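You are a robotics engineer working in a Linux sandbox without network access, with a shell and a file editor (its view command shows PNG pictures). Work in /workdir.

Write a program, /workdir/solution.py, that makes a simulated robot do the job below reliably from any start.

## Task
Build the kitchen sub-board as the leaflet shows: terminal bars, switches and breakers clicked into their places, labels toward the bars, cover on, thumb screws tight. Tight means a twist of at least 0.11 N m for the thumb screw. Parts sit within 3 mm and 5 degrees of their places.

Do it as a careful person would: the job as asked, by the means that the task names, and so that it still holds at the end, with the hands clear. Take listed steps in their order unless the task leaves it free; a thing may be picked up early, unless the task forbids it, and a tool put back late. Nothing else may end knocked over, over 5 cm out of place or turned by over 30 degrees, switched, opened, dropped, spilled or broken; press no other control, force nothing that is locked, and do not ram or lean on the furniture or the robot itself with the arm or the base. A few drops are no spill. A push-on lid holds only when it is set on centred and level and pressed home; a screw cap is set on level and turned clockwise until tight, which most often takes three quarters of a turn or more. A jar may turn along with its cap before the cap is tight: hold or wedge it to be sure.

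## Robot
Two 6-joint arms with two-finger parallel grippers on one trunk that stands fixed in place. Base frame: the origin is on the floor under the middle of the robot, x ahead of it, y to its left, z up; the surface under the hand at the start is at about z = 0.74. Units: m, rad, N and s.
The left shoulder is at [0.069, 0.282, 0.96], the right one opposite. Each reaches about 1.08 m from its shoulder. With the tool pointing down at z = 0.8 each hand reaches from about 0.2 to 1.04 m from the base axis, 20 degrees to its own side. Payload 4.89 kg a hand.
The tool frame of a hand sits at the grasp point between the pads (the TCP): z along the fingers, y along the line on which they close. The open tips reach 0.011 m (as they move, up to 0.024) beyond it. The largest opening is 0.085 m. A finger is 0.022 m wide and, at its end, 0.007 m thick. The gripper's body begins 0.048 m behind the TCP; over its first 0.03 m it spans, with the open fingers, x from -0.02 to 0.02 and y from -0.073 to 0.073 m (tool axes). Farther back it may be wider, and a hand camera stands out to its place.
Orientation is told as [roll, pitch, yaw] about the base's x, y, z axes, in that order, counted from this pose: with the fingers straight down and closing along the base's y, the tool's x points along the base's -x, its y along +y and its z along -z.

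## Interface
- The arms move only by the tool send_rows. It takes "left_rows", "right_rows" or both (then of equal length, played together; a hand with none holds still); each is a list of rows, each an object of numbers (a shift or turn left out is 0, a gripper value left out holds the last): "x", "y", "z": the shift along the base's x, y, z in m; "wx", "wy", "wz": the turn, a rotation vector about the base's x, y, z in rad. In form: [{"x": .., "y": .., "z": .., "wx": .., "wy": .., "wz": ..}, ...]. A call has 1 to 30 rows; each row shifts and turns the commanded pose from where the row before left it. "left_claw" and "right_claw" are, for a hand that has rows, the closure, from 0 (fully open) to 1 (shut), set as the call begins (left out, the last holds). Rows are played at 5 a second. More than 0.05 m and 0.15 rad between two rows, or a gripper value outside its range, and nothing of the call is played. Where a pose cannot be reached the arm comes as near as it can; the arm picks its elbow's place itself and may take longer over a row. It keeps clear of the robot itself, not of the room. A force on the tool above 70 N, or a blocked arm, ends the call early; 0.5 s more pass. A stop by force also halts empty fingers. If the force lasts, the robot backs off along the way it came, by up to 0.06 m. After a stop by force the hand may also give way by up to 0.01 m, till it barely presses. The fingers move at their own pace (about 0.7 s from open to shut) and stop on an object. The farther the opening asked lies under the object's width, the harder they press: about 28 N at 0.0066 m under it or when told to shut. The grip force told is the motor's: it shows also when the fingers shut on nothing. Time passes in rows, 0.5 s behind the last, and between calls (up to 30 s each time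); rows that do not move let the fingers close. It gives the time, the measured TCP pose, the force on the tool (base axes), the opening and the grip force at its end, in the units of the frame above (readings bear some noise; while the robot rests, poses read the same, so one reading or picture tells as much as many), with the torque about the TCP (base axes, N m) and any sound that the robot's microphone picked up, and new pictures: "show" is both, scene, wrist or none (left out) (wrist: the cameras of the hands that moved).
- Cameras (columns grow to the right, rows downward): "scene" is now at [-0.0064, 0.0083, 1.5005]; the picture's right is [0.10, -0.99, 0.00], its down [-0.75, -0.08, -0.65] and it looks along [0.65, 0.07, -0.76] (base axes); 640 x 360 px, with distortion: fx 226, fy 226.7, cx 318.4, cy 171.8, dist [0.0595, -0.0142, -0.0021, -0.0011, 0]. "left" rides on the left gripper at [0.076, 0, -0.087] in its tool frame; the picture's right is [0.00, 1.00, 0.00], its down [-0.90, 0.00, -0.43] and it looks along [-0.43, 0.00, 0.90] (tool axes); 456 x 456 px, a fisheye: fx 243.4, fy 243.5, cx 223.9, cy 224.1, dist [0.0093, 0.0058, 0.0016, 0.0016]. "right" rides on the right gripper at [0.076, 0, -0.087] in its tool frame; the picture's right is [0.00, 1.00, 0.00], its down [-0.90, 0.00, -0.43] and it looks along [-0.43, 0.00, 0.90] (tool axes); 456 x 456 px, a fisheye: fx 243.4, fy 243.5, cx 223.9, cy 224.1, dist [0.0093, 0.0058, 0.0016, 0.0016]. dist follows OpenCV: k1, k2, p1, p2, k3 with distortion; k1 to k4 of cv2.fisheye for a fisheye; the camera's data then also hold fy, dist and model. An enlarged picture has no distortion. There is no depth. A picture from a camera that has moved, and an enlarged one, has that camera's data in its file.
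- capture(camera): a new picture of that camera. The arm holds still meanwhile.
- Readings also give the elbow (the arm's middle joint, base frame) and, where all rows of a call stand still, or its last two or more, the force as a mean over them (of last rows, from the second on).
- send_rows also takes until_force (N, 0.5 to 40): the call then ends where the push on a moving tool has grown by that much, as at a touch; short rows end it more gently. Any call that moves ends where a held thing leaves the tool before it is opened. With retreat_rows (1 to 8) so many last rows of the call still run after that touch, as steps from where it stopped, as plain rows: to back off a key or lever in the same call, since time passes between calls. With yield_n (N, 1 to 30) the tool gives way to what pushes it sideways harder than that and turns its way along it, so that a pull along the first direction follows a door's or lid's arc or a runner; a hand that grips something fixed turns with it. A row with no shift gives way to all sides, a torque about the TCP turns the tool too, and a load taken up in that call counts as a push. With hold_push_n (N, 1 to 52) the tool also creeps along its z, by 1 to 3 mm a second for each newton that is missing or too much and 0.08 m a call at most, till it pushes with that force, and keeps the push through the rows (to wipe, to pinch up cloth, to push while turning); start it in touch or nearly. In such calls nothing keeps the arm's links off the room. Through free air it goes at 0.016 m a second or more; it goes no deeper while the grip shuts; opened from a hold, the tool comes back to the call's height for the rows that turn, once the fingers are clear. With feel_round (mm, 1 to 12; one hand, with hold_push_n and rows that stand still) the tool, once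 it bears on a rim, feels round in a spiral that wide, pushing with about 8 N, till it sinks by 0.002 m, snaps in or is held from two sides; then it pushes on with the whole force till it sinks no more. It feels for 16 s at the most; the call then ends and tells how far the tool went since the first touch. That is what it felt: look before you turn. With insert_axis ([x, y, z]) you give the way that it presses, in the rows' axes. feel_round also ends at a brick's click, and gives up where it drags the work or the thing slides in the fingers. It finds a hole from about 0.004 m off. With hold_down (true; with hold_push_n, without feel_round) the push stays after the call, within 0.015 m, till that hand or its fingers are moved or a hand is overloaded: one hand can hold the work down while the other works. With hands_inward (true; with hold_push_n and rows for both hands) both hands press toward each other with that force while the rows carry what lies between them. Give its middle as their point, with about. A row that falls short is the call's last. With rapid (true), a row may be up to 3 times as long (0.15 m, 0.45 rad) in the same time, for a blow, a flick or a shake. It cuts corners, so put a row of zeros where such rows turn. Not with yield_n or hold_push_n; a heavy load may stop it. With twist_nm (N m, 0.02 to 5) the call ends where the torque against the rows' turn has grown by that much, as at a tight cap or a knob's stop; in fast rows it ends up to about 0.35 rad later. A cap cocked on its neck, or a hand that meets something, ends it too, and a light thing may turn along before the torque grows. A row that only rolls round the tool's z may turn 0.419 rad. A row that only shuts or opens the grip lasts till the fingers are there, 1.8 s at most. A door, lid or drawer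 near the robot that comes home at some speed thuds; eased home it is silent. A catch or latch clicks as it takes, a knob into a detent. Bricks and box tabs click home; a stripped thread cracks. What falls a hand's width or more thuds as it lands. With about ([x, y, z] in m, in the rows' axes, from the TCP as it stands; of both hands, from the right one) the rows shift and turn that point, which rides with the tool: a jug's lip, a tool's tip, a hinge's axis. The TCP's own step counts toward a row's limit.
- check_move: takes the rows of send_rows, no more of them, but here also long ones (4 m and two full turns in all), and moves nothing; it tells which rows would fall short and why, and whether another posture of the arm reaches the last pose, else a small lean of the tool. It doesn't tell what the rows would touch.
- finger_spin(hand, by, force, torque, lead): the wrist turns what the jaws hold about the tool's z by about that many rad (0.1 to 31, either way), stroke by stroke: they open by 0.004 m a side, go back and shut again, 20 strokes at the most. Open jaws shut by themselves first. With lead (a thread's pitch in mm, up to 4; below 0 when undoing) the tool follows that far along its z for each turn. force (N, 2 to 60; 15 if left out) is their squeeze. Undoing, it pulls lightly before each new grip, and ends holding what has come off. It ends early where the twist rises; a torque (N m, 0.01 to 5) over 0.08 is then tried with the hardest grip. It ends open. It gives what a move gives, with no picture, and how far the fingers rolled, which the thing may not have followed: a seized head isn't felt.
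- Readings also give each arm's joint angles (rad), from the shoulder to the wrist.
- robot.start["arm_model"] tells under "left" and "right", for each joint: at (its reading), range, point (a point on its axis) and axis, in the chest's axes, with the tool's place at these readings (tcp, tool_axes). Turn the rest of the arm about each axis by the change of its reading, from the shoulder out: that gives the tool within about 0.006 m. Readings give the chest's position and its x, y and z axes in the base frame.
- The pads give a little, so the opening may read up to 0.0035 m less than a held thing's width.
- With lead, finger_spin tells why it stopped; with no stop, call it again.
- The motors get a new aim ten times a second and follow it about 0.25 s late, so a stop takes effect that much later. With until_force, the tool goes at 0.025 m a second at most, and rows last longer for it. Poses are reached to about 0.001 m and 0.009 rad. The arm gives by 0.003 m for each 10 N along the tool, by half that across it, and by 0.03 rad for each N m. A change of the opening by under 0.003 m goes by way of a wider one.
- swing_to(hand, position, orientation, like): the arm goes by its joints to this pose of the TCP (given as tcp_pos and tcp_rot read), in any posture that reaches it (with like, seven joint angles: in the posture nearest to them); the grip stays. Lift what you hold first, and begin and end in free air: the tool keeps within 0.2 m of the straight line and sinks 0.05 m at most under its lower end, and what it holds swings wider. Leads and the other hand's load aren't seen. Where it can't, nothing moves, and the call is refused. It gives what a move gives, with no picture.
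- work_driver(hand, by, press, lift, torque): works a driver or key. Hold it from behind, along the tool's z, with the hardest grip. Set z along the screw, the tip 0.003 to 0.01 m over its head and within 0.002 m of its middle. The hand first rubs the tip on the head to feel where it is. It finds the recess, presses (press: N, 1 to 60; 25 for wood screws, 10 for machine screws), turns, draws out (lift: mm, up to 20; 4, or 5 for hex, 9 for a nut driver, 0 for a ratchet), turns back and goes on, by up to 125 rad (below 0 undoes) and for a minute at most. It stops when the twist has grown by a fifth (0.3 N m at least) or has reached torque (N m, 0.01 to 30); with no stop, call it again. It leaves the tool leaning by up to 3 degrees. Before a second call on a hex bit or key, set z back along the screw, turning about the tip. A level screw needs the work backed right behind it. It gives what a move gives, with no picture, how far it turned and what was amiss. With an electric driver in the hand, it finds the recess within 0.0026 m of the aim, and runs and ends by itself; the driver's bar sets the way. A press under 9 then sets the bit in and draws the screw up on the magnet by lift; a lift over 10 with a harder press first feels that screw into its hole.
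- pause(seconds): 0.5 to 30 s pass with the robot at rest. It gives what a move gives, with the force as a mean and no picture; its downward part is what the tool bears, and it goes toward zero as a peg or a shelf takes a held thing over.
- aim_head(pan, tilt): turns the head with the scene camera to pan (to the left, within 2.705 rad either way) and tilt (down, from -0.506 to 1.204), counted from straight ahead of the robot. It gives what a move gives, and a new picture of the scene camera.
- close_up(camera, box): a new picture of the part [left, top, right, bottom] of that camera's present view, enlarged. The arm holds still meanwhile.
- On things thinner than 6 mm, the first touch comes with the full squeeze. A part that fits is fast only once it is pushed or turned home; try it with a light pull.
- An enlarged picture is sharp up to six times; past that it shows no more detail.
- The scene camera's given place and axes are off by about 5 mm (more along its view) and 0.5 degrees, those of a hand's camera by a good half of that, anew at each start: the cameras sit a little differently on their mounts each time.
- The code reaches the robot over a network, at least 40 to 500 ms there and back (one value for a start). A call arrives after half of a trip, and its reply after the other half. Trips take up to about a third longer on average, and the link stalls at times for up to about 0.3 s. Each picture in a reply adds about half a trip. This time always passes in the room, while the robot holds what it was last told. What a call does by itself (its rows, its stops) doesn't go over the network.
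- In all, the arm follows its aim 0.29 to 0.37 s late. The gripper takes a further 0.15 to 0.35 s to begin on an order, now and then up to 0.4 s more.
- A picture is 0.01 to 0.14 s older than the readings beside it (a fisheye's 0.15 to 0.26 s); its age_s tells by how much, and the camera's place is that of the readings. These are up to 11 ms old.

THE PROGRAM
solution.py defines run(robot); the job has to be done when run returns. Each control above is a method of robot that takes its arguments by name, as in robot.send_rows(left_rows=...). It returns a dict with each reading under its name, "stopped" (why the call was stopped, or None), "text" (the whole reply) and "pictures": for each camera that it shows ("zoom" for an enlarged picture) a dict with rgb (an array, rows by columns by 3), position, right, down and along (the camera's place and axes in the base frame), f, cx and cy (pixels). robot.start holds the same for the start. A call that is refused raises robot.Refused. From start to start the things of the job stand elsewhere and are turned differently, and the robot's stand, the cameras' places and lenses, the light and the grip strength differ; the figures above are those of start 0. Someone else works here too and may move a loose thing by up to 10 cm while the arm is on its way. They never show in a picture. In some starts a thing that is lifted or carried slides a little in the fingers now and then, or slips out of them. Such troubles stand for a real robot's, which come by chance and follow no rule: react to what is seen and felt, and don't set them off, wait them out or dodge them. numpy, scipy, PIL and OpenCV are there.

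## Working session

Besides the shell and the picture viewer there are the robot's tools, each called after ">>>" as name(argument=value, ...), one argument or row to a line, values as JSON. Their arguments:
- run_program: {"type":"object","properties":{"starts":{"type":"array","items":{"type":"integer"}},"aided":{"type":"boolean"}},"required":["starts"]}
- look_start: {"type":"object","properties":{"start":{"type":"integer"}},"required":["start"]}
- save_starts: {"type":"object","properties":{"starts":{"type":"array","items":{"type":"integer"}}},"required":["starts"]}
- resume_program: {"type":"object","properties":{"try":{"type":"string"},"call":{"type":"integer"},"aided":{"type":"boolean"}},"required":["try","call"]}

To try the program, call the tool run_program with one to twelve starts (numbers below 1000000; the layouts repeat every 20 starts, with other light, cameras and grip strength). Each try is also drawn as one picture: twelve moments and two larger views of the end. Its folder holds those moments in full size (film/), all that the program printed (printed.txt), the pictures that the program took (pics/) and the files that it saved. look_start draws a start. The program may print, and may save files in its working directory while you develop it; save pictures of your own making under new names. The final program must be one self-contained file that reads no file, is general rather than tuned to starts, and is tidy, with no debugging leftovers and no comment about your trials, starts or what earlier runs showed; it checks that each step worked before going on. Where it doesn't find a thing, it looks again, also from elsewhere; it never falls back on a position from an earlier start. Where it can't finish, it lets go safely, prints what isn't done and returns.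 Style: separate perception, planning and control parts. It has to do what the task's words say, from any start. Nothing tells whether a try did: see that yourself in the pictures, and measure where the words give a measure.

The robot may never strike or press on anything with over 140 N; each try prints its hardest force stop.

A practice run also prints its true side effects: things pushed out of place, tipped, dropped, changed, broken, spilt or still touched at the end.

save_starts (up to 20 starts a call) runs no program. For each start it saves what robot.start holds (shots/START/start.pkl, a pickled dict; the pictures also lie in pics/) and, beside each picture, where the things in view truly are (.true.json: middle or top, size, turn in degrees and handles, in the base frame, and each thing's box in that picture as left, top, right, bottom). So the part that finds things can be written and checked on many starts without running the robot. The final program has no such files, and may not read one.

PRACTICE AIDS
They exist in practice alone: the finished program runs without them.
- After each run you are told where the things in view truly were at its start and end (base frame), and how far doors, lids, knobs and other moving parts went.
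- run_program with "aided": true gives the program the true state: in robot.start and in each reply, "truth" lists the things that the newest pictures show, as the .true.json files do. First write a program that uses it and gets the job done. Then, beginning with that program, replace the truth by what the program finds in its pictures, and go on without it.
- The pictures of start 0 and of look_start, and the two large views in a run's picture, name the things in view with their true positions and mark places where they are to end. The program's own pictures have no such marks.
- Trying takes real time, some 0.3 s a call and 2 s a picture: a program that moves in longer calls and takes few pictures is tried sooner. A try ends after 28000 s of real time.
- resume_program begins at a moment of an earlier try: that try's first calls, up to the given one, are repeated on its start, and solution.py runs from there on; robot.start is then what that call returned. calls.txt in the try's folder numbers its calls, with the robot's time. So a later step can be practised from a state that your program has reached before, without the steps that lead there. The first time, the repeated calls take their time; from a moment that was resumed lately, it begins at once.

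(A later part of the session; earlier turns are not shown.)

```bash
cd /workdir && for d in runs/019* runs/021* runs/022* runs/026* runs/028* runs/031*; do n=$(awk '/fitting the cover/,/JOIN cover/' $d/log.txt | grep -c "pressed"); echo -n "${d#runs/0??_start}:$n "; done; echo
```

```text
400:0 401:1 402:0 404:1 405:1 407:0 408:4 410:2 411:3 412:0 414:1 418:1 500:0 502:0 503:0 504:0 506:0 507:0 509:0 512:0 513:0 515:0 516:0 517:0 520:3 522:1 523:4 524:3 526:1 527:18 529:1 532:5 533:3 535:4 536:1 537:2 601:2 605:0 606:1 608:0 610:0 611:0 613:2 614:0 618:1 619:4 701:2 705:2 708:2 710:1 711:5 714:3 718:2 719:3 800:4 801:1 802:1 803:1 804:1 805:4 807:2 809:21 812:21 813:6 816:1 818:4 
```

```bash
cd /workdir && grep -hE "SCAN|DITHER|spiral|down |FEEL|  pre " runs/01[1-8]*/log.txt | cut -c1-120 | head -70; grep -h -A1 "FEEL" runs/01[1-8]*/log.txt | cut -c1-330 | head
```

```text
491  1220 !! set_down there is no place to set it down
493  1223 !! set_down there is no place to set it down
495  1226 !! set_down there is no place to set it down
497  1228 !! set_down there is no place to set it down
498  1228 !! set_down there is no place to set it down
499  1228 !! set_down there is no place to set it down
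500  1228 !! set_down there is no place to set it down
501  1228 !! set_down there is no place to set it down
273   646 SCAN -1 -1 BLOCK [-0.6 -1.5 21.2][4 -3 1]
277   652 SCAN 0 -1 BLOCK [-0.1 -1.0 21.0][-2 1 -2]
281   659 SCAN 1 -1 BLOCK [0.6 -0.8 18.5][-2 2 -5]
285   666 SCAN 2 -1 BLOCK [1.8 -1.2 20.8][-1 2 5]
289   673 SCAN -1 0 free [-0.6 0.2 15.0][-2 -2 -2]
293   680 SCAN 0 0 free [0.5 0.1 16.1][-2 -2 1]
297   687 SCAN 1 0 free [0.6 -0.7 16.9][-3 5 -2]
301   694 SCAN 2 0 BLOCK [1.6 0.5 20.8][0 6 -0]
305   700 SCAN -1 1 BLOCK [-0.6 0.6 21.0][3 -1 -2]
309   706 SCAN 0 1 BLOCK [-0.6 0.6 21.6][-6 -5 -2]
313   711 SCAN 1 1 BLOCK [1.0 1.4 22.2][5 3 -1]
317   717 SCAN 2 1 BLOCK [2.3 0.8 21.9][-6 -0 0]
321   723 SCAN -1 2 BLOCK [-0.2 2.0 22.3][1 3 0]
325   728 SCAN 0 2 BLOCK [-0.7 2.6 21.4][-4 5 -1]
329   734 SCAN 1 2 BLOCK [1.5 1.2 21.5][1 1 -2]
333   740 SCAN 2 2 BLOCK [1.6 1.9 21.3][-4 -4 -2]
337   746 DITHER from -1.5 -1.5 True [-1.7 -1.1 20.8][5 -3 -2]
338   747    pre [-1.7 -0.8 19.2][5 -3 -1]
339   750    spiral True [-0.8 -0.8 19.4][5 -2 -1]
340   752    down True [-0.8 -1.0 14.9][10 -1 -1]
344   759 DITHER from 2.5 0 True [2.9 -0.7 20.9][-6 5 1]
345   760    pre [2.8 -1.0 20.5][-9 10 1]
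346   762    spiral True [2.7 -1.1 20.0][-2 9 3]
347   764    down True [2.8 -0.9 19.6][-2 7 3]
351   770 DITHER from 0.5 2.7 True [0.1 1.1 21.8][-1 -5 0]
352   771    pre [0.1 0.9 21.2][-5 -2 -1]
353   774    spiral True [0.7 0.6 19.8][-0 -2 -4]
354   776    down True [1.1 0.6 17.9][-3 -2 0]
358   782 FEEL from -1.5 -1.5 [-0.0 -0.5 21.2][-1 -6 -1]
363   798 FEEL from 2.5 0 [2.3 -0.1 20.4][-1 6 2]
368   816 FEEL from 0.5 2.7 [0.8 2.2 22.3][-5 -8 -3]
375   932 SCAN -1 -1 BLOCK [-1.2 -0.9 22.6][-0 3 -3]
379   940 SCAN 0 -1 free [-0.5 -0.8 14.9][-1 -4 3]
383   949 SCAN 1 -1 free [1.1 -0.7 13.8][-1 4 3]
387   958 SCAN 2 -1 free [2.0 -0.2 15.7][2 -3 3]
391   966 SCAN -1 0 BLOCK [-1.3 -0.1 21.0][0 -8 -3]
395   974 SCAN 0 0 free [-0.8 0.6 14.4][-1 3 2]
399   983 SCAN 1 0 free [0.5 -0.1 14.7][6 11 -1]
403   992 SCAN 2 0 free [2.1 0.6 14.2][-1 3 -0]
407  1000 SCAN -1 1 BLOCK [-0.3 0.9 21.7][-2 -1 -1]
411  1008 SCAN 0 1 BLOCK [-0.4 1.1 22.1][-3 1 -1]
415  1015 SCAN 1 1 BLOCK [1.0 1.5 22.5][2 2 -0]
419  1022 SCAN 2 1 BLOCK [2.5 1.6 24.4][-1 1 2]
423  1028 SCAN -1 2 BLOCK [-0.3 1.7 23.4][-6 2 2]
427  1035 SCAN 0 2 BLOCK [-1.1 1.4 23.5][0 7 1]
431  1041 SCAN 1 2 BLOCK [1.6 2.4 24.1][3 -3 0]
435  1048 SCAN 2 2 BLOCK [1.8 1.7 22.9][-1 2 -0]
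439  1055 DITHER from -1.5 -1.5 True [-0.6 -0.2 22.3][4 -10 -0]
440  1056    pre [-1.2 -1.0 22.5][-2 -8 1]
441  1059    spiral True [-0.5 -1.1 22.1][3 -10 2]
442  1061    down True [0.1 -1.0 17.9][4 -12 2]
446  1068 DITHER from 2.5 0 True [1.9 -0.2 22.9][-5 8 3]
447  1070    pre [1.9 -0.1 21.7][-5 8 3]
448  1072    spiral True [2.1 -1.2 22.0][-1 10 1]
449  1076    down True [2.3 -1.0 14.1][-5 8 1]
453  1083 DITHER from 0.5 2.7 True [0.1 2.0 23.4][-2 1 3]
454  1085    pre [0.9 1.8 23.3][-7 1 3]
455  1088    spiral True [2.0 1.2 22.1][-3 -8 -3]
456  1090    down True [2.0 1.1 19.8][-9 -14 -2]
460  1097 FEEL from -1.5 -1.5 [-0.0 -0.7 23.4][9 6 3]
465  1118 FEEL from 2.5 0 [2.6 0.1 24.2][-3 2 -3]
470  1134 FEEL from 0.5 2.7 [0.3 2.4 23.5][-5 -0 -1]
358   782 FEEL from -1.5 -1.5 [-0.0 -0.5 21.2][-1 -6 -1]
359   790     l 3 {'hold_push_n': 3, 'feel_round': 4} [615.5 59.7 838.3] F [1 1 0] Tz 0.02 w14.1 g30 3: it sank and bears again, or is held f 
--
363   798 FEEL from 2.5 0 [2.3 -0.1 20.4][-1 6 2]
364   810     l 3 {'hold_push_n': 3, 'feel_round': 4} [615.5 56.1 855.7] F [1 2 -2] Tz 0.01 w14.1 g30 3: it sank and bears again, or is held f 
--
368   816 FEEL from 0.5 2.7 [0.8 2.2 22.3][-5 -8 -3]
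369   822     l 3 {'hold_push_n': 3, 'feel_round': 4} [616.2 58.1 855.0] F [0 -0 -2] Tz 0.02 w14.1 g30 3: it sank and bears again, or is held f 
--
460  1097 FEEL from -1.5 -1.5 [-0.0 -0.7 23.4][9 6 3]
```

```bash
cd /workdir && cat src/c_perception.py; cat tools/data.py; cat runs/031_start804/pics/416_zoom.json; grep " cal " runs/031_start804/log.txt
```

```text
# ======================================================================================
# Perception
# ======================================================================================

# Each colour's usual tints, as mean and spread of the three values that tints() gives.
PALETTE = (
    ("block", (0.014, 0.018, 0.16), (0.008, 0.014, 0.13)),
    ("block", (0.033, 0.066, -0.41), (0.011, 0.021, 0.21)),
    ("blue", (-0.113, -0.405, -0.32), (0.010, 0.026, 0.25)),
    ("blue", (-0.093, -0.345, -0.49), (0.013, 0.031, 0.22)),
    ("board", (0.001, 0.039, 0.13), (0.008, 0.014, 0.14)),
    ("board", (0.010, 0.056, -0.10), (0.008, 0.014, 0.19)),
    ("brass", (-0.024, 0.003, -0.51), (0.040, 0.112, 0.21)),
    ("brass", (-0.012, -0.039, -0.14), (0.014, 0.046, 0.20)),
    ("card", (-0.022, -0.078, 0.15), (0.011, 0.022, 0.28)),
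    ("dark", (-0.016, -0.081, -0.92), (0.021, 0.042, 0.22)),
    ("dark", (-0.042, -0.141, -0.77), (0.011, 0.020, 0.18)),
    ("green", (-0.206, -0.054, -0.44), (0.027, 0.024, 0.19)),
    ("green", (-0.203, 0.025, -0.83), (0.040, 0.024, 0.15)),
    ("grey", (-0.051, -0.154, 0.15), (0.008, 0.014, 0.22)),
    ("grey", (-0.042, -0.132, -0.13), (0.009, 0.019, 0.24)),
    ("label", (-0.002, -0.086, 0.21), (0.065, 0.081, 0.19)),
    ("label", (-0.042, -0.132, 0.33), (0.008, 0.013, 0.19)),
    ("orange", (0.164, 0.192, -0.33), (0.018, 0.033, 0.24)),
    ("orange", (0.197, 0.256, -0.49), (0.015, 0.036, 0.20)),
    ("paper", (-0.033, -0.104, 0.22), (0.008, 0.014, 0.25)),
    ("paper", (-0.043, -0.129, 0.36), (0.008, 0.014, 0.25)),
    ("paper", (-0.054, -0.160, 0.40), (0.008, 0.014, 0.25)),
    ("purple", (0.042, -0.317, -0.21), (0.013, 0.022, 0.20)),
    ("purple", (0.038, -0.238, -0.51), (0.014, 0.025, 0.20)),
    ("red", (0.304, 0.106, -0.48), (0.045, 0.029, 0.18)),
    ("red", (0.396, 0.168, -0.65), (0.042, 0.030, 0.18)),
    ("slate", (-0.039, -0.121, -0.47), (0.009, 0.022, 0.20)),
    ("slate", (-0.053, -0.162, -0.26), (0.008, 0.015, 0.24)),
    ("steel", (-0.051, -0.150, 0.05), (0.009, 0.018, 0.16)),
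    ("steel", (-0.032, -0.101, -0.09), (0.012, 0.029, 0.18)),
    ("table", (0.002, 0.005, -0.12), (0.008, 0.013, 0.16)),
    ("table", (-0.005, -0.009, 0.06), (0.008, 0.013, 0.12)),
    ("teal", (-0.241, -0.270, -0.32), (0.025, 0.020, 0.16)),
    ("teal", (-0.186, -0.190, -0.45), (0.023, 0.037, 0.17)),
    ("white", (-0.026, -0.078, -0.09), (0.009, 0.024, 0.20)),
    ("white", (-0.044, -0.135, 0.43), (0.008, 0.015, 0.19)),
    ("yellow", (0.007, 0.237, -0.11), (0.011, 0.046, 0.15)),
    ("yellow", (0.027, 0.291, -0.36), (0.014, 0.034, 0.14)),
    ("table", (0.010, 0.020, -0.60), (0.015, 0.030, 0.30)),
    ("other", (0.000, -0.100, 0.00), (0.300, 0.300, 1.00)),
)
COLOURS = sorted({row[0] for row in PALETTE})
PIXEL_OFFSET = (-0.15, -0.47)   # of an enlarged picture's middle from the stated one


def tints(rgb, table):
    """Redness, yellowness and log brightness of colours, taken relative to the table's colour."""
    red, green, blue = np.moveaxis((rgb + 4) / (table + 4), -1, 0)
    total = red + green + blue
    return np.stack([(red - green) / total, (red + green - 2 * blue) / (2 * total), np.log(total / 3)], -1)


def doubt(shifts, turns, axes=np.eye(3)):
    """A pose's uncertainty as a matrix, from its spreads in mm and rad along and about the axes."""
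    return np.kron(np.eye(2), axes) * np.r_[np.broadcast_to(shifts, 3) * MM, np.broadcast_to(turns, 3)]


def moved(shape, pose, steps):
    """The pose after each step; steps turn the shape about its middle."""
    steps = np.reshape(steps, (-1, 6))
    poses = np.tile(np.eye(4), (len(steps), 1, 1))
    poses[:, :3, :3] = Rotation.from_rotvec(steps[:, 3:]).as_matrix() @ pose[:3, :3]
    poses[:, :3, 3] = apply(pose, shape.middle) + steps[:, :3] - poses[:, :3, :3] @ shape.middle
    return poses


def resting(shape, up, yaw, place):
    """The pose in which the shape stands with its direction up on top, its middle over the place."""
    pose = turn(Z * yaw) @ swing(up, Z)
    lowest = apply(pose, shape.corners)[:, 2].min()
    return shift(*(place - np.r_[apply(pose, shape.middle)[:2], lowest])) @ pose


@dataclass
class Camera:
    """What has been learnt of a camera: its true pose in its stated one, and the table's colour in it."""
    correction: np.ndarray = field(default_factory=frame)
    table: np.ndarray = None

    def balance(self, views, table_z):
        x, y = np.mgrid[0.3:0.85:0.005, -0.6:0.5:0.005]
        points = np.c_[x.ravel(), y.ravel(), np.full(x.size, table_z)]
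        samples = np.concatenate([sample(v.rgb, v.project(points)[v.holds(points)]) for v in views])
        self.table = np.median(samples, 0)
        for width in (0.05, 0.03, 0.02):
            self.table = np.median(samples[np.hypot(*tints(samples, self.table)[:, :2].T) < width], 0)


def sample(image, pixels):
    """The image's values at the pixels, interpolated."""
    rows = np.moveaxis(pixels[..., ::-1], -1, 0)
    return np.stack([ndimage.map_coordinates(layer, rows, order=1, mode="nearest")
                     for layer in np.moveaxis(image, 2, 0)], -1)


def stated_pose(picture):
    return frame(np.column_stack([picture[k] for k in ("right", "down", "along")]), picture["position"])


class View:
    """An enlarged picture. robot_parts are the (shape, pose) of the robot that may show in it."""

    def __init__(self, picture, camera, robot_parts=()):
        self.rgb = np.asarray(picture["rgb"], np.float32)
        self.camera, self.robot_parts = camera, list(robot_parts)
        self.stated, self.f = stated_pose(picture), picture["f"]
        self.centre = np.array([picture["cx"], picture["cy"]]) + PIXEL_OFFSET
        self.size = np.array(self.rgb.shape[1::-1])

    @property
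    def pose(self):
        return self.stated @ self.camera.correction

    def pixels(self, local):
        return self.centre + self.f * local[..., :2] / np.maximum(local[..., 2:], 1e-3)

    def project(self, points):
        return self.pixels(apply(inv(self.pose), points))

    def holds(self, points, border=3):
        pixels = self.project(points)
        return ((pixels > border) & (pixels < self.size - 1 - border)).all(-1)

    def distance(self, points):
        return np.linalg.norm(points - self.pose[:3, 3], axis=-1)

    def cast(self, shape, pose, pixels):
        """Shape.cast through the pixels, and the rays' start and directions in the shape's frame."""
        local = inv(pose) @ self.pose
        rays = unit(np.c_[(pixels - self.centre) / self.f, np.ones(len(pixels))]) @ local[:3, :3].T
        return (*shape.cast(local[:3, 3], rays), local[:3, 3], rays)

    @cached_property
    def likeness(self):
        """For each colour a half-size map, from 0 to 1, of how well it explains the picture."""
        values = tints(cv2.pyrDown(self.rgb), self.camera.table).astype(np.float32)
        maps = np.zeros((len(COLOURS), *values.shape[:2]), np.float32)
        for colour, mean, spread in PALETTE:
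            squares = (((values - np.float32(mean)) / np.float32(spread)) ** 2).sum(2)
            maps[COLOURS.index(colour)] += (1 + squares / 6) ** -4.5 / np.prod(spread)
        maps[COLOURS.index("table")] *= 3
        return (maps / maps.max(0)) ** 0.5

    def like(self, colours, pixels):
        """The likeness of the pixels to the colours (indices into COLOURS)."""
        column, row = np.moveaxis(np.clip(pixels / 2 + 0.5, 0, (self.size - 1) // 2).astype(int), -1, 0)
        return self.likeness[colours, row, column]

    @cached_property
    def slopes(self):
        """The colour gradients along columns and rows, in units of the picture's usual gradient."""
        smooth = cv2.GaussianBlur(self.rgb, (0, 0), 0.9)
        slopes = np.dstack([cv2.Sobel(smooth, cv2.CV_32F, *order) for order in ((1, 0), (0, 1))])
        return slopes / max(np.median(np.linalg.norm(slopes, axis=2)), 1e-3)


class Sight:
    """A view, with the depth and colour of what is known to stand in it."""
    CELL = 4

    def __init__(self, view, things):
        self.view = view
        grid = np.dstack(np.meshgrid(*(np.arange(0, n + self.CELL, self.CELL) for n in view.size)))
        depth, self.colours = np.full(grid.shape[:2], np.inf), np.full(grid.shape[:2], "nothing")
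        for shape, pose in view.robot_parts + [(thing.shape, thing.pose) for thing in things]:
            corners = view.project(apply(pose, shape.corners))
            inside = ((grid >= corners.min(0)) & (grid <= corners.max(0))).all(2)
            if inside.any():
                run, piece = view.cast(shape, pose, grid[inside])[:2]
                self.colours[inside] = np.where(run < depth[inside], shape.colours[piece], self.colours[inside])
                depth[inside] = np.minimum(depth[inside], run)
        self.depth = ndimage.minimum_filter(depth, 3)

    def _cells(self, pixels):
        column, row = np.moveaxis((np.clip(pixels, 0, self.view.size - 1) / self.CELL + 0.5).astype(int), -1, 0)
        return row, column

    def expects(self, colour, pixels):
        """Whether something known, of this colour or printed on, shows at the pixels."""
        return ndimage.maximum_filter(np.isin(self.colours, (colour, "paper", "label")), 3)[self._cells(pixels)]

    def clear_beyond(self, points):
        """The points' pixels, and how far the sight is clear beyond each; far below 0 outside the picture."""
        local = apply(inv(self.view.pose), points)
        pixels = self.view.pixels(local)
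        inside = (np.clip(pixels, 3, self.view.size - 4) == pixels).all(-1)
        near = np.linalg.norm(local, axis=-1) * (1 - 2 * self.CELL / self.view.f) - 2 * MM
        return pixels, np.where(inside, self.depth[self._cells(pixels)] - near, -1)

    def shows(self, points):
        return self.clear_beyond(points)[1] > 0


class Patches:
    """Points on the side of a shape that faces a sight, with their colours. Those of the rim around
    the shape count against it."""

    def __init__(self, sight, shape, pose, count):
        self.sight, view = sight, sight.view
        corners = view.project(apply(pose, shape.corners))
        low, high = np.clip([corners.min(0), corners.max(0)], -0.4 * view.size, 1.4 * view.size)
        step = max(np.sqrt(np.prod(high - low) / count), (high - low).max() / 60, 1.0)
        rim = max(0.11 * np.sqrt(np.prod(high - low)), 2.1 * step)
        grid = np.dstack(np.meshgrid(*(np.arange(a - rim, b + rim, step) for a, b in zip(low, high))))
        depth, piece, _, eye, rays = view.cast(shape, pose, grid.reshape(-1, 2))
        gap, nearest = ndimage.distance_transform_edt((piece < 0).reshape(grid.shape[:2]), return_indices=True)
        nearest = np.ravel_multi_index(nearest.reshape(2, -1), gap.shape, mode="clip")
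        keep = (gap.ravel() < rim / step) & (piece[nearest] >= 0)
        names, colours = np.unique(shape.colours[piece[nearest[keep]]], return_inverse=True)
        on_shape = piece[keep] >= 0
        areas = np.bincount(colours[on_shape], minlength=len(names)) + 4.0
        self.points = eye + rays[keep] * depth[nearest[keep], None]
        self.colours = np.array([COLOURS.index(name) for name in names], int)[colours]
        self.weights = np.where(on_shape, 1, -0.6) / np.sqrt(areas[colours])
        self.gains = np.maximum(self.weights, 0)

    def read(self, poses):
        """For each pose and point: whether it shows, and how like its colour the picture is there."""
        points = self.points @ poses[:, :3, :3].transpose(0, 2, 1) + poses[:, None, :3, 3]
        pixels, clear = self.sight.clear_beyond(points)
        return clear > 0, self.sight.view.like(self.colours, pixels)


def colour_scorer(sights, shape, pose, count):
    """A function that tells how much the colours speak for poses near this one; hidden parts say nothing."""
    patches = [Patches(sight, shape, pose, count) for sight in sights]
    most = sum(p.gains.sum() for p in patches) + 1.0

    def scores(poses):
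        readings = [(p.weights, *p.read(poses)) for p in patches]
        return sum((shown * (like - 0.4)) @ weights for weights, shown, like in readings) / most

    return scores


def colour_match(sights, shape, pose):
    """How well the colours that show agree, 1 at best, and how much of the shape the best sight shows."""
    agreed, seen, shares = 0.0, 1.0, [0.0]
    for patches in (Patches(sight, shape, pose, 1000) for sight in sights):
        shown, like = (values[0] for values in patches.read(pose[None]))
        agreed, seen = agreed + (shown * like) @ patches.weights, seen + shown @ patches.gains
        shares.append(shown @ patches.gains / (patches.gains.sum() + 1e-9))
    return agreed / seen, max(shares)


def fit_colours(sights, shape, pose, spread):
    """The pose near this one at which the colours agree best."""
    random = np.random.default_rng(0)
    for _ in range(2):
        scorer = colour_scorer(sights, shape, pose, 600)
        mean, width = np.zeros(6), np.ones(6)
        for _ in range(5):
            draws = mean + width * random.normal(size=(100, 6))
            scores = scorer(moved(shape, pose, draws @ spread.T)) - 0.002 * (draws ** 2).sum(1)
            best = draws[np.argsort(scores)[-14:]]
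            mean, width = best.mean(0), 0.35 * width + 0.75 * best.std(0)
        pose, spread = moved(shape, pose, spread @ mean)[0], spread * 0.5
    return pose


class Outline:
    """The edges that a sight shows of a shape, and the picture's edges that belong to them."""

    def __init__(self, sight, shape, pose):
        self.view = view = sight.view
        points, along = shape.edges(apply(inv(pose), view.pose[:3, 3]))
        shown = sight.shows(apply(pose, points))
        self.points, self.along = points[shown], along[shown]
        pixels, normals, grain = self._drawn(pose)
        one, two = (view.cast(shape, pose, pixels + side * normals)[:3] for side in (-1, 1))
        distance, slack = view.distance(apply(pose, self.points)), 5 * grain + 0.3 * MM
        nearest = np.minimum(one[0], two[0])
        contrast = shape.colours[one[1]] != shape.colours[two[1]]
        crease = (one[2] != two[2]) | (np.maximum(one[0], two[0]) > nearest + 2 * slack)
        keep = (np.abs(nearest - distance) < slack) & (contrast | crease)
        self.points, self.along, self.plain = self.points[keep], self.along[keep], contrast[keep]

    def _drawn(self, pose):
        """The points' pixels, the edges' normals in the picture, and a pixel's size at each point."""
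        local = inv(self.view.pose) @ pose
        points = apply(local, self.points)
        pixels = self.view.pixels(points)
        ahead = unit(self.view.pixels(apply(local, self.points + self.along * 1e-5)) - pixels)
        return pixels, ahead[:, ::-1] * (1, -1), points[:, 2] / self.view.f

    def match(self, pose, reach):
        """Finds each point's edge along its normal, within reach mm or, at least, that many pixels."""
        pixels, self.normals, grain = self._drawn(pose)
        self.scale = np.maximum(MM / grain, 1.5)
        span = np.linspace(-1, 1, 21)
        offsets = span * (reach * self.scale + 1)[:, None]
        slopes = sample(self.view.slopes, pixels[:, None] + offsets[..., None] * self.normals[:, None])
        across = slopes[..., :3] * self.normals[:, None, :1] + slopes[..., 3:] * self.normals[:, None, 1:]
        strength = np.linalg.norm(across, axis=2)
        before, at, after = strength[:, :-2], strength[:, 1:-1], strength[:, 2:]
        merit = ((at > before) & (at >= after)) * np.sqrt(at) * np.exp(-1.5 * span[1:-1] ** 2)
        best = np.arange(len(pixels)), merit.argmax(1)
        peak = 0.5 * (after - before)[best] / np.maximum((2 * at - before - after)[best], 1e-6)
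        offset = offsets[:, 1:-1][best] + np.clip(peak, -0.5, 0.5) * (offsets[:, 1] - offsets[:, 0])
        self.found = pixels + offset[:, None] * self.normals
        self.trust = np.clip((at[best] * (merit[best] > 0) - 1) / 2, 0, 1)

    def misses(self, pose):
        """How far each point lies from its edge, in mm or, where pixels are coarse, in 1.5 pixels."""
        return ((self.view.project(apply(pose, self.points)) - self.found) * self.normals).sum(1) / self.scale

    def rates(self, pose, middle):
        """The change of the misses with a step of the shape about its middle, and with one of the camera."""
        points = apply(pose, self.points)
        local = apply(inv(self.view.pose), points)
        pull = np.c_[self.normals, -(self.normals * local[:, :2]).sum(1) / local[:, 2]]
        pull *= (self.view.f / local[:, 2] / self.scale)[:, None]
        outer = pull @ self.view.pose[:3, :3].T
        return np.c_[outer, np.cross(points - middle, outer), -pull, -np.cross(local, pull)]


@dataclass
class Fit:
    pose: np.ndarray = None
    edges: float = 0.0      # the share of the plain edges that were found where the pose puts them
    colours: float = 0.0
    seen: float = 0.0

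    @property
    def merit(self):
        return (self.edges + self.colours) / 2

    @property
    def weight(self):
        """The merit, less for what is mostly hidden."""
        return self.merit * min(1.0, 0.55 + 0.6 * self.seen)


def fit_edges(sights, shape, pose, spread, reach=2.0, camera=None):
    """Draws the shape's edges onto the pictures' edges, from a pose that is known to within spread.
    If a camera is given, its correction is fitted too."""
    unknowns = 12 if camera else 6
    firmness = np.diag(np.r_[np.zeros(6), [(3 * MM) ** -2] * 3, [0.006 ** -2] * 3])[:unknowns, :unknowns]
    firmness[:6, :6] = np.linalg.inv(spread @ spread.T)
    total = np.zeros(unknowns)
    for stage, width in enumerate(np.geomspace(reach, 0.7, 5)):
        if stage % 2 == 0:
            outlines = [Outline(sight, shape, pose) for sight in sights]
        for outline in outlines:
            outline.match(pose, width)
        trust = np.concatenate([o.trust for o in outlines])
        for _ in range(3):
            misses = np.concatenate([o.misses(pose) for o in outlines])
            rates = np.concatenate([o.rates(pose, apply(pose, shape.middle)) for o in outlines])[:, :unknowns]
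            weighted = rates.T * (trust / (1 + (misses / (0.3 * width)) ** 2) ** 2 / 0.6 ** 2)
            step = -np.linalg.solve(weighted @ rates + firmness, weighted @ misses + firmness @ total)
            total += step
            pose = moved(shape, pose, step[:6])[0]
            if camera:
                camera.correction = camera.correction @ nudge(frame(), step[6:])
    plain = np.concatenate([o.plain for o in outlines])
    met = (trust * (np.abs(misses) < 0.5))[plain]
    return Fit(pose, met.sum() / (len(met) + 5), *colour_match(sights, shape, pose))


def fit_mount(camera, shape, pose, sightings):
    """Sets the camera's correction, and returns the shape's level pose, that best explain the (view, pose)
    at which the shape was seen in each view by itself."""
    targets = [(view, view.project(apply(seen, shape.corners))) for view, seen in sightings]
    sizes = np.array([0.02, 0.02, 5 * MM, 1e-4, 1e-4, 0.1, *[3 * MM] * 3, *[0.006] * 3])

    def misses(unknowns):
        camera.correction = nudge(frame(), (unknowns * sizes)[6:])
        corners = apply(nudge(pose, (unknowns * sizes)[:6]), shape.corners)
        return np.concatenate([unknowns, *((view.project(corners) - seen).ravel() / 3 for view, seen in targets)])

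    best = optimize.least_squares(misses, np.zeros(12), loss="soft_l1").x
    misses(best)
    return nudge(pose, (best * sizes)[:6])
import sys,glob,pickle,time
sys.path.insert(0,'/workdir/tools')
import core
from core import *
np.set_printoptions(precision=2,suppress=True,linewidth=170)
NAMES={'sub-board back box':'back box','sub-board cover':'cover','red main switch':'main switch','grey trip switch':'trip switch','purple hob breaker':'hob breaker','orange oven breaker':'oven breaker','teal socket breaker':'socket breaker','yellow light breaker':'light breaker','sub-board leaflet':'leaflet stand'}
def load(d):
    log,truth,start=pickle.load(open(d+'/log.pkl','rb'))
    cams={k:Camera() for k in('left','right','scene')}; views=[]
    for l in log:
        h=l['hand']; parts=[]
        if h!='scene':
            r=l['read']; parts=[(hand_shape(0.085),frame(Rotation.from_euler('xyz',r[h+'_tcp_rot']).as_matrix(),r[h+'_tcp_pos'])@DOWN)]
        views.append(View(l['pic'],cams[h],parts))
    for c in cams.values(): c.balance([v for v in views if v.camera is c],0.74)
    import os
    if os.path.exists(d+'/cal.pkl'):
        for h,c in pickle.load(open(d+'/cal.pkl','rb')).items(): cams[h].correction=c
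    T={}
    for t in truth:
        n=NAMES.get(t['name'],t['name'])
        if n=='thumb screw':
            n='first thumb screw' if 'first thumb screw' not in T or np.linalg.norm(np.subtract(T['first thumb screw']['centre'],t['centre']))<0.015 else 'second thumb screw'
        if n=='sub-board parts board': n='first board' if t['size'][2]>0.02 else 'second board'; t=dict(t,centre=[*t['centre'][:2],0.7445])
        T[n]=t
    if 'first board' in T:
        t=T['first board']; T['block']=dict(t,centre=apply(shift(*t['centre'][:2],0.74)@turn(Z*np.radians(t['yaw'])),screw_block().shape.middle))
    return views,cams,T
def everything(s): return [s.box,*s.stands,*s.boards,s.block,*s.parts]
def true_pose(th,t):
    R=turn(Z*np.radians(t['yaw']))
    return shift(*(np.array(t['centre'])-apply(R,th.shape.middle)))@R
def draw(view,things,img=None,col=(0,255,0),k=2):
    if img is None: img=cv2.resize(np.clip(view.rgb,0,255).astype(np.uint8),None,fx=k,fy=k,interpolation=cv2.INTER_CUBIC)
    for th in things:
        if th.pose is None: continue
        o=Outline(Sight(view,[t for t in things if t is not th and t.pose is not None and 'board' not in t.name]),th.shape,th.pose)
        for p,pl in zip(view.project(apply(th.pose,o.points)),o.plain):
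            x,y=np.round((p+0.5)*k-0.5).astype(int)
            if 0<=y<img.shape[0] and 0<=x<img.shape[1]: img[y,x]=col if pl else (255,0,255)
    return img
def labels(view,things,step=2):
    g=np.dstack(np.meshgrid(*(np.arange(0,n,step) for n in view.size))); D=np.full(g.shape[:2],np.inf); L=np.full(g.shape[:2],'table',object)
    for shape,pose,ok in [(s,p,False) for s,p in view.robot_parts]+things:
        c=view.project(apply(pose,shape.corners)); m=((g>=c.min(0))&(g<=c.max(0))).all(2)
        if not m.any(): continue
        d,p=view.cast(shape,pose,g[m])[:2]; near=d<D[m]; idx=tuple(i[near] for i in np.nonzero(m))
        D[idx]=d[near]; L[idx]=shape.colours[p[near]] if ok else 'x'
    return L
class Run:
    def __init__(self,tag):
        self.d=tag if '/' in str(tag) else sorted(glob.glob('/workdir/runs/*_start%s'%tag))[-1]
        self.L=pickle.load(open(self.d+'/log.pkl','rb')); self.V=self.L['views']; self.end=self.L['states'][max(self.L['states'])][1]
        self.cams={h:Camera(*c) for h,c in self.end['cams'].items()}; self.cams['scene']=Camera(table=self.end['head'])
    def view(self,i):
        r=self.V[i]; S=r['stated']
        pic=dict(rgb=cv2.imdecode(r['png'],1),right=S[:3,0],down=S[:3,1],along=S[:3,2],position=S[:3,3],f=r['f'],cx=r['centre'][0]-PIXEL_OFFSET[0],cy=r['centre'][1]-PIXEL_OFFSET[1])
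        return View(pic,self.cams[r['hand']],[] if r['tool'] is None else [(hand_shape(r['opening']),r['tool'])])
    def scene(self,i,after=True):
        r=self.V[i]; s=Scene(); s.table_z=self.end['table_z']; P=dict(r['before'])
        if after: P.update({n:p for n,p,*_ in r['fits']})
        for t in everything(s): t.pose=P.get(t.name)
        for p in s.parts:
            if p.name in r['fitted']: s.join(p)
        return s
    def truth(self,i): return {NAMES.get(k,k):v for k,v in self.V[i]['truth'].items()}
    def show(self,idx,k=1,cols=4,overlay=True):
        ims=[]
        for i in idx:
            v=self.view(i); s=self.scene(i); im=draw(v,[t for t in s.known() if 'stand' not in t.name] if overlay else [],k=k); im=cv2.resize(im,(456*k,456*k)) if im.shape[:2]!=(456*k,456*k) else im
            cv2.putText(im,str(i),(4,16),0,0.5,(255,255,0),1); ims.append(im)
        cols=min(cols,len(ims)); ims+=[ims[0]*0]*(-len(ims)%cols)
        cv2.imwrite('/workdir/view/a.png',np.vstack([np.hstack(ims[j:j+cols]) for j in range(0,len(ims),cols)])[...,::-1])
def state_scene(R,what):
    st=next(v[1] for n,v in R.L['states'].items() if what in v[0]); s=Scene(); s.table_z=st['table_z']
    for t in everything(s): t.pose=st['poses'][t.name]
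    for p in s.parts:
        if p.name in st['fitted']: s.join(p)
    return s
def part(s,n): return next(t for t in everything(s) if n in t.name)
def top_map(scenes,extra=(),k=0.55):
    ims=[]
    for j,s in enumerate(scenes):
        im=np.full((int(1000*k),int(1700*k),3),255,np.uint8)
        px=lambda P:np.int32(np.c_[(0.9-P[:,1])*1000*k,(1.25-P[:,0])*1000*k])
        for t in [*s.boards,s.block,*s.stands,s.box,*s.loose]:
            if t.pose is None: continue
            for sp in t.shape.spans:
                P=apply(t.pose,np.array(list(itertools.product(*sp)))); cv2.polylines(im,[cv2.convexHull(px(P))],True,(200,0,0) if isinstance(t,Part) else (120,120,120),1)
            cv2.putText(im,t.name[:6],tuple(map(int,px(t.middle[None])[0])),0,0.35,(0,0,200),1)
        for S in (extra[j] if extra else ()):
            for p,h in zip(S.poses,S.half):
                P=apply(p,np.array(list(itertools.product(*zip(-h,h))))); cv2.polylines(im,[cv2.convexHull(px(P))],True,(0,160,0),1)
        ims.append(im)
    ims+=[ims[0]*0+255]*(len(ims)%2 if len(ims)>1 else 0)
    cv2.imwrite('/workdir/view/a.png',np.vstack([np.hstack(ims[i:i+2]) for i in range(0,len(ims),2)]))
 35   100   cal True 6 [1.9 3.2 1.1 0.2 -5.3 -4.5] [552.0 60.3 776.1] y12.1 t0.0 | true d[0.0 0.3 1.1] y12 t0
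 48   144   cal True 6 [0.6 -3.9 -7.2 0.4 -0.7 3.0] [552.3 59.7 774.5] y11.9 t0.0 | true d[0.3 -0.3 -0.5] y12 t0cat: runs/031_start804/pics/416_zoom.json: No such file or directory
```

```bash
cd /workdir && sed -n '/^class Shape/,/^class Card/p' src/a_geometry.py; cat tools/show.py
```

```text
class Shape:
    """A rigid thing made of blocks (x0, x1, y0, y1, z0, z1, colour) and upright rods
    (x, y, radius, z0, z1, colour), given in millimetres. Its edges are sampled at spacing,
    but for those of the vague blocks, whose places are known only roughly."""

    def __init__(self, blocks=(), rods=(), spacing=2.0, vague=()):
        self.pieces = list(blocks), list(rods), list(vague)
        blocks = [*blocks, *vague]
        self.colours = np.array([p[-1] for p in (*blocks, *rods)] + ["nothing"])
        self.spacing = spacing * MM
        self.blocks = np.sort(np.array([b[:6] for b in blocks], float).reshape(-1, 3, 2)) * MM
        self.rods = np.array([r[:5] for r in rods], float).reshape(-1, 5) * MM
        around_rods = [[(x - r, x + r), (y - r, y + r), (z0, z1)] for x, y, r, z0, z1 in self.rods]
        self.spans = np.r_[self.blocks, np.reshape(around_rods, (-1, 3, 2))]
        self.corners = np.array([corner for span in self.spans for corner in itertools.product(*span)])
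        self.middle = (self.corners.min(0) + self.corners.max(0)) / 2
        self.radius = np.linalg.norm(self.corners - self.middle, axis=1).max()

    def with_part(self, shape, pose, loosely):
        """This shape with another joined to it, not turned. Of one that sits loosely, the blocks are vague."""
        blocks, rods, vague = map(list, self.pieces)
        x, y, z = pose[:3, 3] / MM
        (vague if loosely else blocks).extend((*np.add(b[:6], (x, x, y, y, z, z)), b[6]) for b in shape.pieces[0])
        rods.extend((*np.add(r[:5], (x, y, 0, z, z)), r[5]) for r in shape.pieces[1])
        return Shape(blocks, rods, self.spacing / MM, vague)

    def solids(self, margin=0.0):
        poses = np.array([shift(*span.mean(1)) for span in self.spans])
        return Solids(poses, np.diff(self.spans)[..., 0] / 2, np.broadcast_to(margin, len(poses)))

    def cast(self, eye, rays):
        """For each ray: how far it runs, which piece it meets (-1: none) and on which side."""
        rate = 1 / np.where(np.abs(rays) < 1e-12, 1e-12, rays)
        entry = np.zeros((len(rays), len(self.blocks)))
        leave, side = entry + np.inf, entry.astype(int) - 1
        for axis in range(3):
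            one, two = (rate[:, axis, None] * (self.blocks[:, axis, k] - eye[axis]) for k in (0, 1))
            near = np.minimum(one, two)
            side[near > entry] = axis
            entry, leave = np.maximum(entry, near), np.minimum(leave, np.maximum(one, two))
        depth = np.where((entry < leave) & (side >= 0), entry, np.inf)
        if len(self.rods):
            off = eye[:2] - self.rods[:, :2]
            a = (rays[:, :2] ** 2).sum(1)[:, None] + 1e-15
            b = rays[:, :2] @ off.T
            square = b * b - a * ((off ** 2).sum(1) - self.rods[:, 2] ** 2)
            root = np.sqrt(np.maximum(square, 0))
            one, two = ((self.rods[:, k] - eye[2]) * rate[:, 2:] for k in (3, 4))
            cap, wall = np.minimum(one, two), (-b - root) / a
            entry = np.maximum(cap, wall)
            met = (square > 0) & (entry > 0) & (entry < np.minimum((root - b) / a, np.maximum(one, two)))
            depth = np.c_[depth, np.where(met, entry, np.inf)]
            side = np.c_[side, np.where(cap > wall, 2, 3)]
        piece, ray = depth.argmin(1), np.arange(len(rays))
        depth = depth[ray, piece]
        return depth, np.where(np.isfinite(depth), piece, -1), side[ray, piece]

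    def _stations(self, start, end):
        count = int((end - start) / self.spacing)
        return start + (np.arange(count) + 0.5) / max(count, 1) * (end - start)

    @cached_property
    def _fixed_edges(self):
        rows = []
        for span, axis in itertools.product(self.blocks[:len(self.pieces[0])], range(3)):
            along, one, two = np.roll(span, -axis, 0)
            for point in itertools.product(self._stations(*along), one, two):
                rows.append([*np.roll(point, axis), *np.eye(3)[axis]])
        for x, y, radius, *ends in self.rods:
            count = max(12, int(2 * np.pi * radius / self.spacing))
            for z, angle in itertools.product(ends, np.arange(count) * 2 * np.pi / count):
                cos, sin = np.cos(angle), np.sin(angle)
                rows.append([x + radius * cos, y + radius * sin, z, -sin, cos, 0])
        return np.array(rows)

    def edges(self, eye):
        """Points on all edges and on the rods' outlines as seen from eye, and their directions."""
        rows = []
        for x, y, radius, z0, z1 in self.rods:
            facing = np.arctan2(eye[1] - y, eye[0] - x)
            spread = np.arccos(min(1.0, radius / (np.hypot(eye[0] - x, eye[1] - y) + 1e-9)))
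            for angle, z in itertools.product((facing - spread, facing + spread), self._stations(z0, z1)):
                rows.append([x + radius * np.cos(angle), y + radius * np.sin(angle), z, *Z])
        rows = np.r_[self._fixed_edges, np.reshape(rows, (-1, 6))]
        return rows[:, :3], rows[:, 3:]


class Card(Shape):
from data import *
a=sys.argv[1:]; k=2 if 'big' in a else 1; ov='raw' not in a; a=[x for x in a if x not in('big','raw')]
Run(a[0]).show([int(x) for x in a[1:]],k,2 if k==2 else 4,ov)
```

```bash
cd /workdir && for s in 801 804 809 812; do ls runs/031_start$s/pics | grep png | sed 's/_zoom.png//' | tr '\n' ' ' | cut -c1-400; echo; done; ls runs/031_start801/pics | tail -3; cat runs/031_start804/pics/004_zoom.json; ls -la runs/*/log.pkl | awk '{print $5, $9}' | sed 's/runs.//; s/.log.pkl//' | tr '\n' ' '
```

```text
000_left.png 000_right.png 000_scene.png 004 006 009 011 015 018 020 023 025_scene.png 026 027_scene.png 028 031 033 036 038 041 043 047 050 053 055 058 060 064 066 069 072 074 076 079 081 083 087 089 096 097 100 101 108 112 114 117 119 122 124 127 129 134 136 138 149 151 153 156 159 161 163 165 170 172 174 185 187 189 191 195 197 199 201 206 208 221 224 226 232 233 237 238 244 248 250 252 255 258

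000_left.png 000_right.png 000_scene.png 004 006 009 011 015 018 020 023 025_scene.png 026 027_scene.png 028 031 034 036 039 042 044 048 051 053 056 058 061 065 067 070 073 075 077 080 082 084 088 090 097 098 101 102 108 111 113 120 121 124 125 132 133 135 136 142 148 150 157 158 161 162 169 173 175 183 184 187 188 195 198 200 208 209 212 213 220 224 226 234 235 238 239 245 249 251 257 258 261 262

000_left.png 000_right.png 000_scene.png 004 006 009 011 015 018 021 023 026_scene.png 027 028_scene.png 029 032 035 037 040 043 045 049 052 054 057 059 062 065 067 069 073 075 078 082 084 091 092 095 096 103 107 109 116 117 120 121 128 133 135 141 142 146 147 153 157 159 165 166 170 171 177 181 183 189 190 194 195 201 203 206 212 213 216 218 224 227 229 236 237 240 241 248 251 253 259 260 264 265

000_left.png 000_right.png 000_scene.png 004 006 009 011 015 018 020 023 025_scene.png 026 027_scene.png 028 031 034 037 039 042 044 049 051 054 056 059 063 068 071 073 076 078 080 084 086 088 092 094 096 101 103 107 109 111 115 117 123 124 128 129 135 139 141 147 148 152 153 159 164 166 172 173 176 177 184 188 190 196 205 207 213 222 224 231 232 235 236 242 246 249 256 257 260 261 268 272 274 282

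573_zoom.png
575_zoom.json
575_zoom.png
{"position": [0.5037, 0.2192, 1.1756], "right": [0.0006, 1.0, -0.0008], "down": [0.902, -0.0002, 0.4317], "along": [0.4317, -0.001, -0.902], "f": 311.0, "cx": 227.6, "cy": 339.5, "age_s": 0.171}38351978 003_start11 23798205 005_start11 15656236 006_start20 15656126 006_start32 7013194 008_start11 8327260 009_start100 8327240 009_start101 8327402 009_start102 8327416 009_start103 8327413 009_start104 8327409 009_start105 8327219 009_start106 8327564 009_start107 8327385 009_start108 8327412 009_start109 8327411 010_start110 8327523 010_start111 8327198 010_start112 8327365 010_start113 8327382 010_start114 8327356 010_start115 8327408 010_start116 8327373 010_start117 8327698 010_start118 8327415 010_start119 3152 011_start131 32054488 014_start216 5861 016_start205 37996772 017_start216 11726133 018_start303 11797983 019_start400 33761406 019_start401 18464415 019_start402 27424522 019_start405 25602354 019_start407 31354910 019_start408 31874472 019_start410 39029297 019_start411 24213182 019_start412 30111463 019_start414 28623367 019_start418 2937165 021_start500 2780124 021_start502 2732398 021_start503 2886079 021_start504 2840846 021_start506 2957707 021_start507 2929844 021_start509 2767247 021_start512 2788490 021_start513 2922741 021_start515 2802410 021_start516 2964806 021_start517 36559280 022_start520 31228319 022_start522 33970204 022_start526 33232960 022_start529 33927694 022_start532 32447128 022_start533 32177101 022_start535 30968028 022_start536 28660188 022_start537 26431210 023_start526 18036317 023_start533 23041289 023_start536 8305005 024_start536 30813084 026_start606 29524340 026_start613 31859174 026_start618 9745454 027_start613 9817947 027_start614 33250073 028_start708 30913729 028_start710 32411906 028_start711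 34073094 028_start714 30321863 028_start718 38133852 028_start719 25653451 029_start705 35498080 029_start718 18997248 030_start710 18185691 030_start718 31046288 031_start803 34611978 031_start813 34016916 031_start816 
```

```bash
cd /workdir && for s in 801 803 804 809 812; do echo $s $(ls runs/031_start$s/pics | grep -c zoom.png) $(grep -o " v[0-9]* " runs/031_start$s/log.txt | tail -1) $(tail -1 runs/031_start$s/log.txt | cut -c1-60) $(ls runs/031_start$s/pics | tail -1); done; cat runs/031_start801/printed.txt | head; head -30 runs/031_start803/calls.txt | cut -c1-100
```

```text
801 181 v180 534 1209 l 3 {'left_claw': 1.0} [734.0 325.0 787.9] F [ 575_zoom.png
803 125 v121 499 1357 cpu 257 wall 2328 547_zoom.png
804 173 v171 505 1112 l 2 {'left_claw': 0.0} [579.8 220.8 1087.8] F 549_zoom.png
809 174 v173 592 1385 l 2 {'left_claw': 1.0} [491.5 27.9 840.7] F [- 627_zoom.png
812 186 v185 572 1284 l 6 {'left_claw': 0.73} [508.4 79.2 841.9] F [ 611_zoom.png
fitting the blue terminal bar: it is not in its seat
fitting the blue terminal bar: it is stuck where it lies
fitting the blue terminal bar: it is stuck where it lies
fitting the green terminal bar: it is not in its seat
fitting the green terminal bar: it is stuck where it lies
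fitting the green terminal bar: the fingers did not shut on it as planned
1 3.8 s send_rows
2 6.9 s send_rows
3 7.4 s close_up
4 11.1 s send_rows
5 11.5 s close_up
6 15.5 s send_rows
7 16.0 s close_up
8 19.7 s send_rows
9 20.2 s close_up
10 23.4 s send_rows
11 28.5 s send_rows
12 29.0 s close_up
13 32.7 s send_rows
14 33.1 s close_up
15 37.3 s send_rows
16 37.7 s close_up
17 41.5 s send_rows
18 42.0 s close_up
19 45.6 s send_rows
20 47.3 s aim_head
21 48.0 s close_up
22 50.0 s aim_head
23 50.7 s close_up
24 86.0 s send_rows
25 86.4 s close_up
26 91.7 s send_rows
27 92.2 s close_up
28 96.4 s send_rows
29 96.8 s close_up
30 100.7 s send_rows
```

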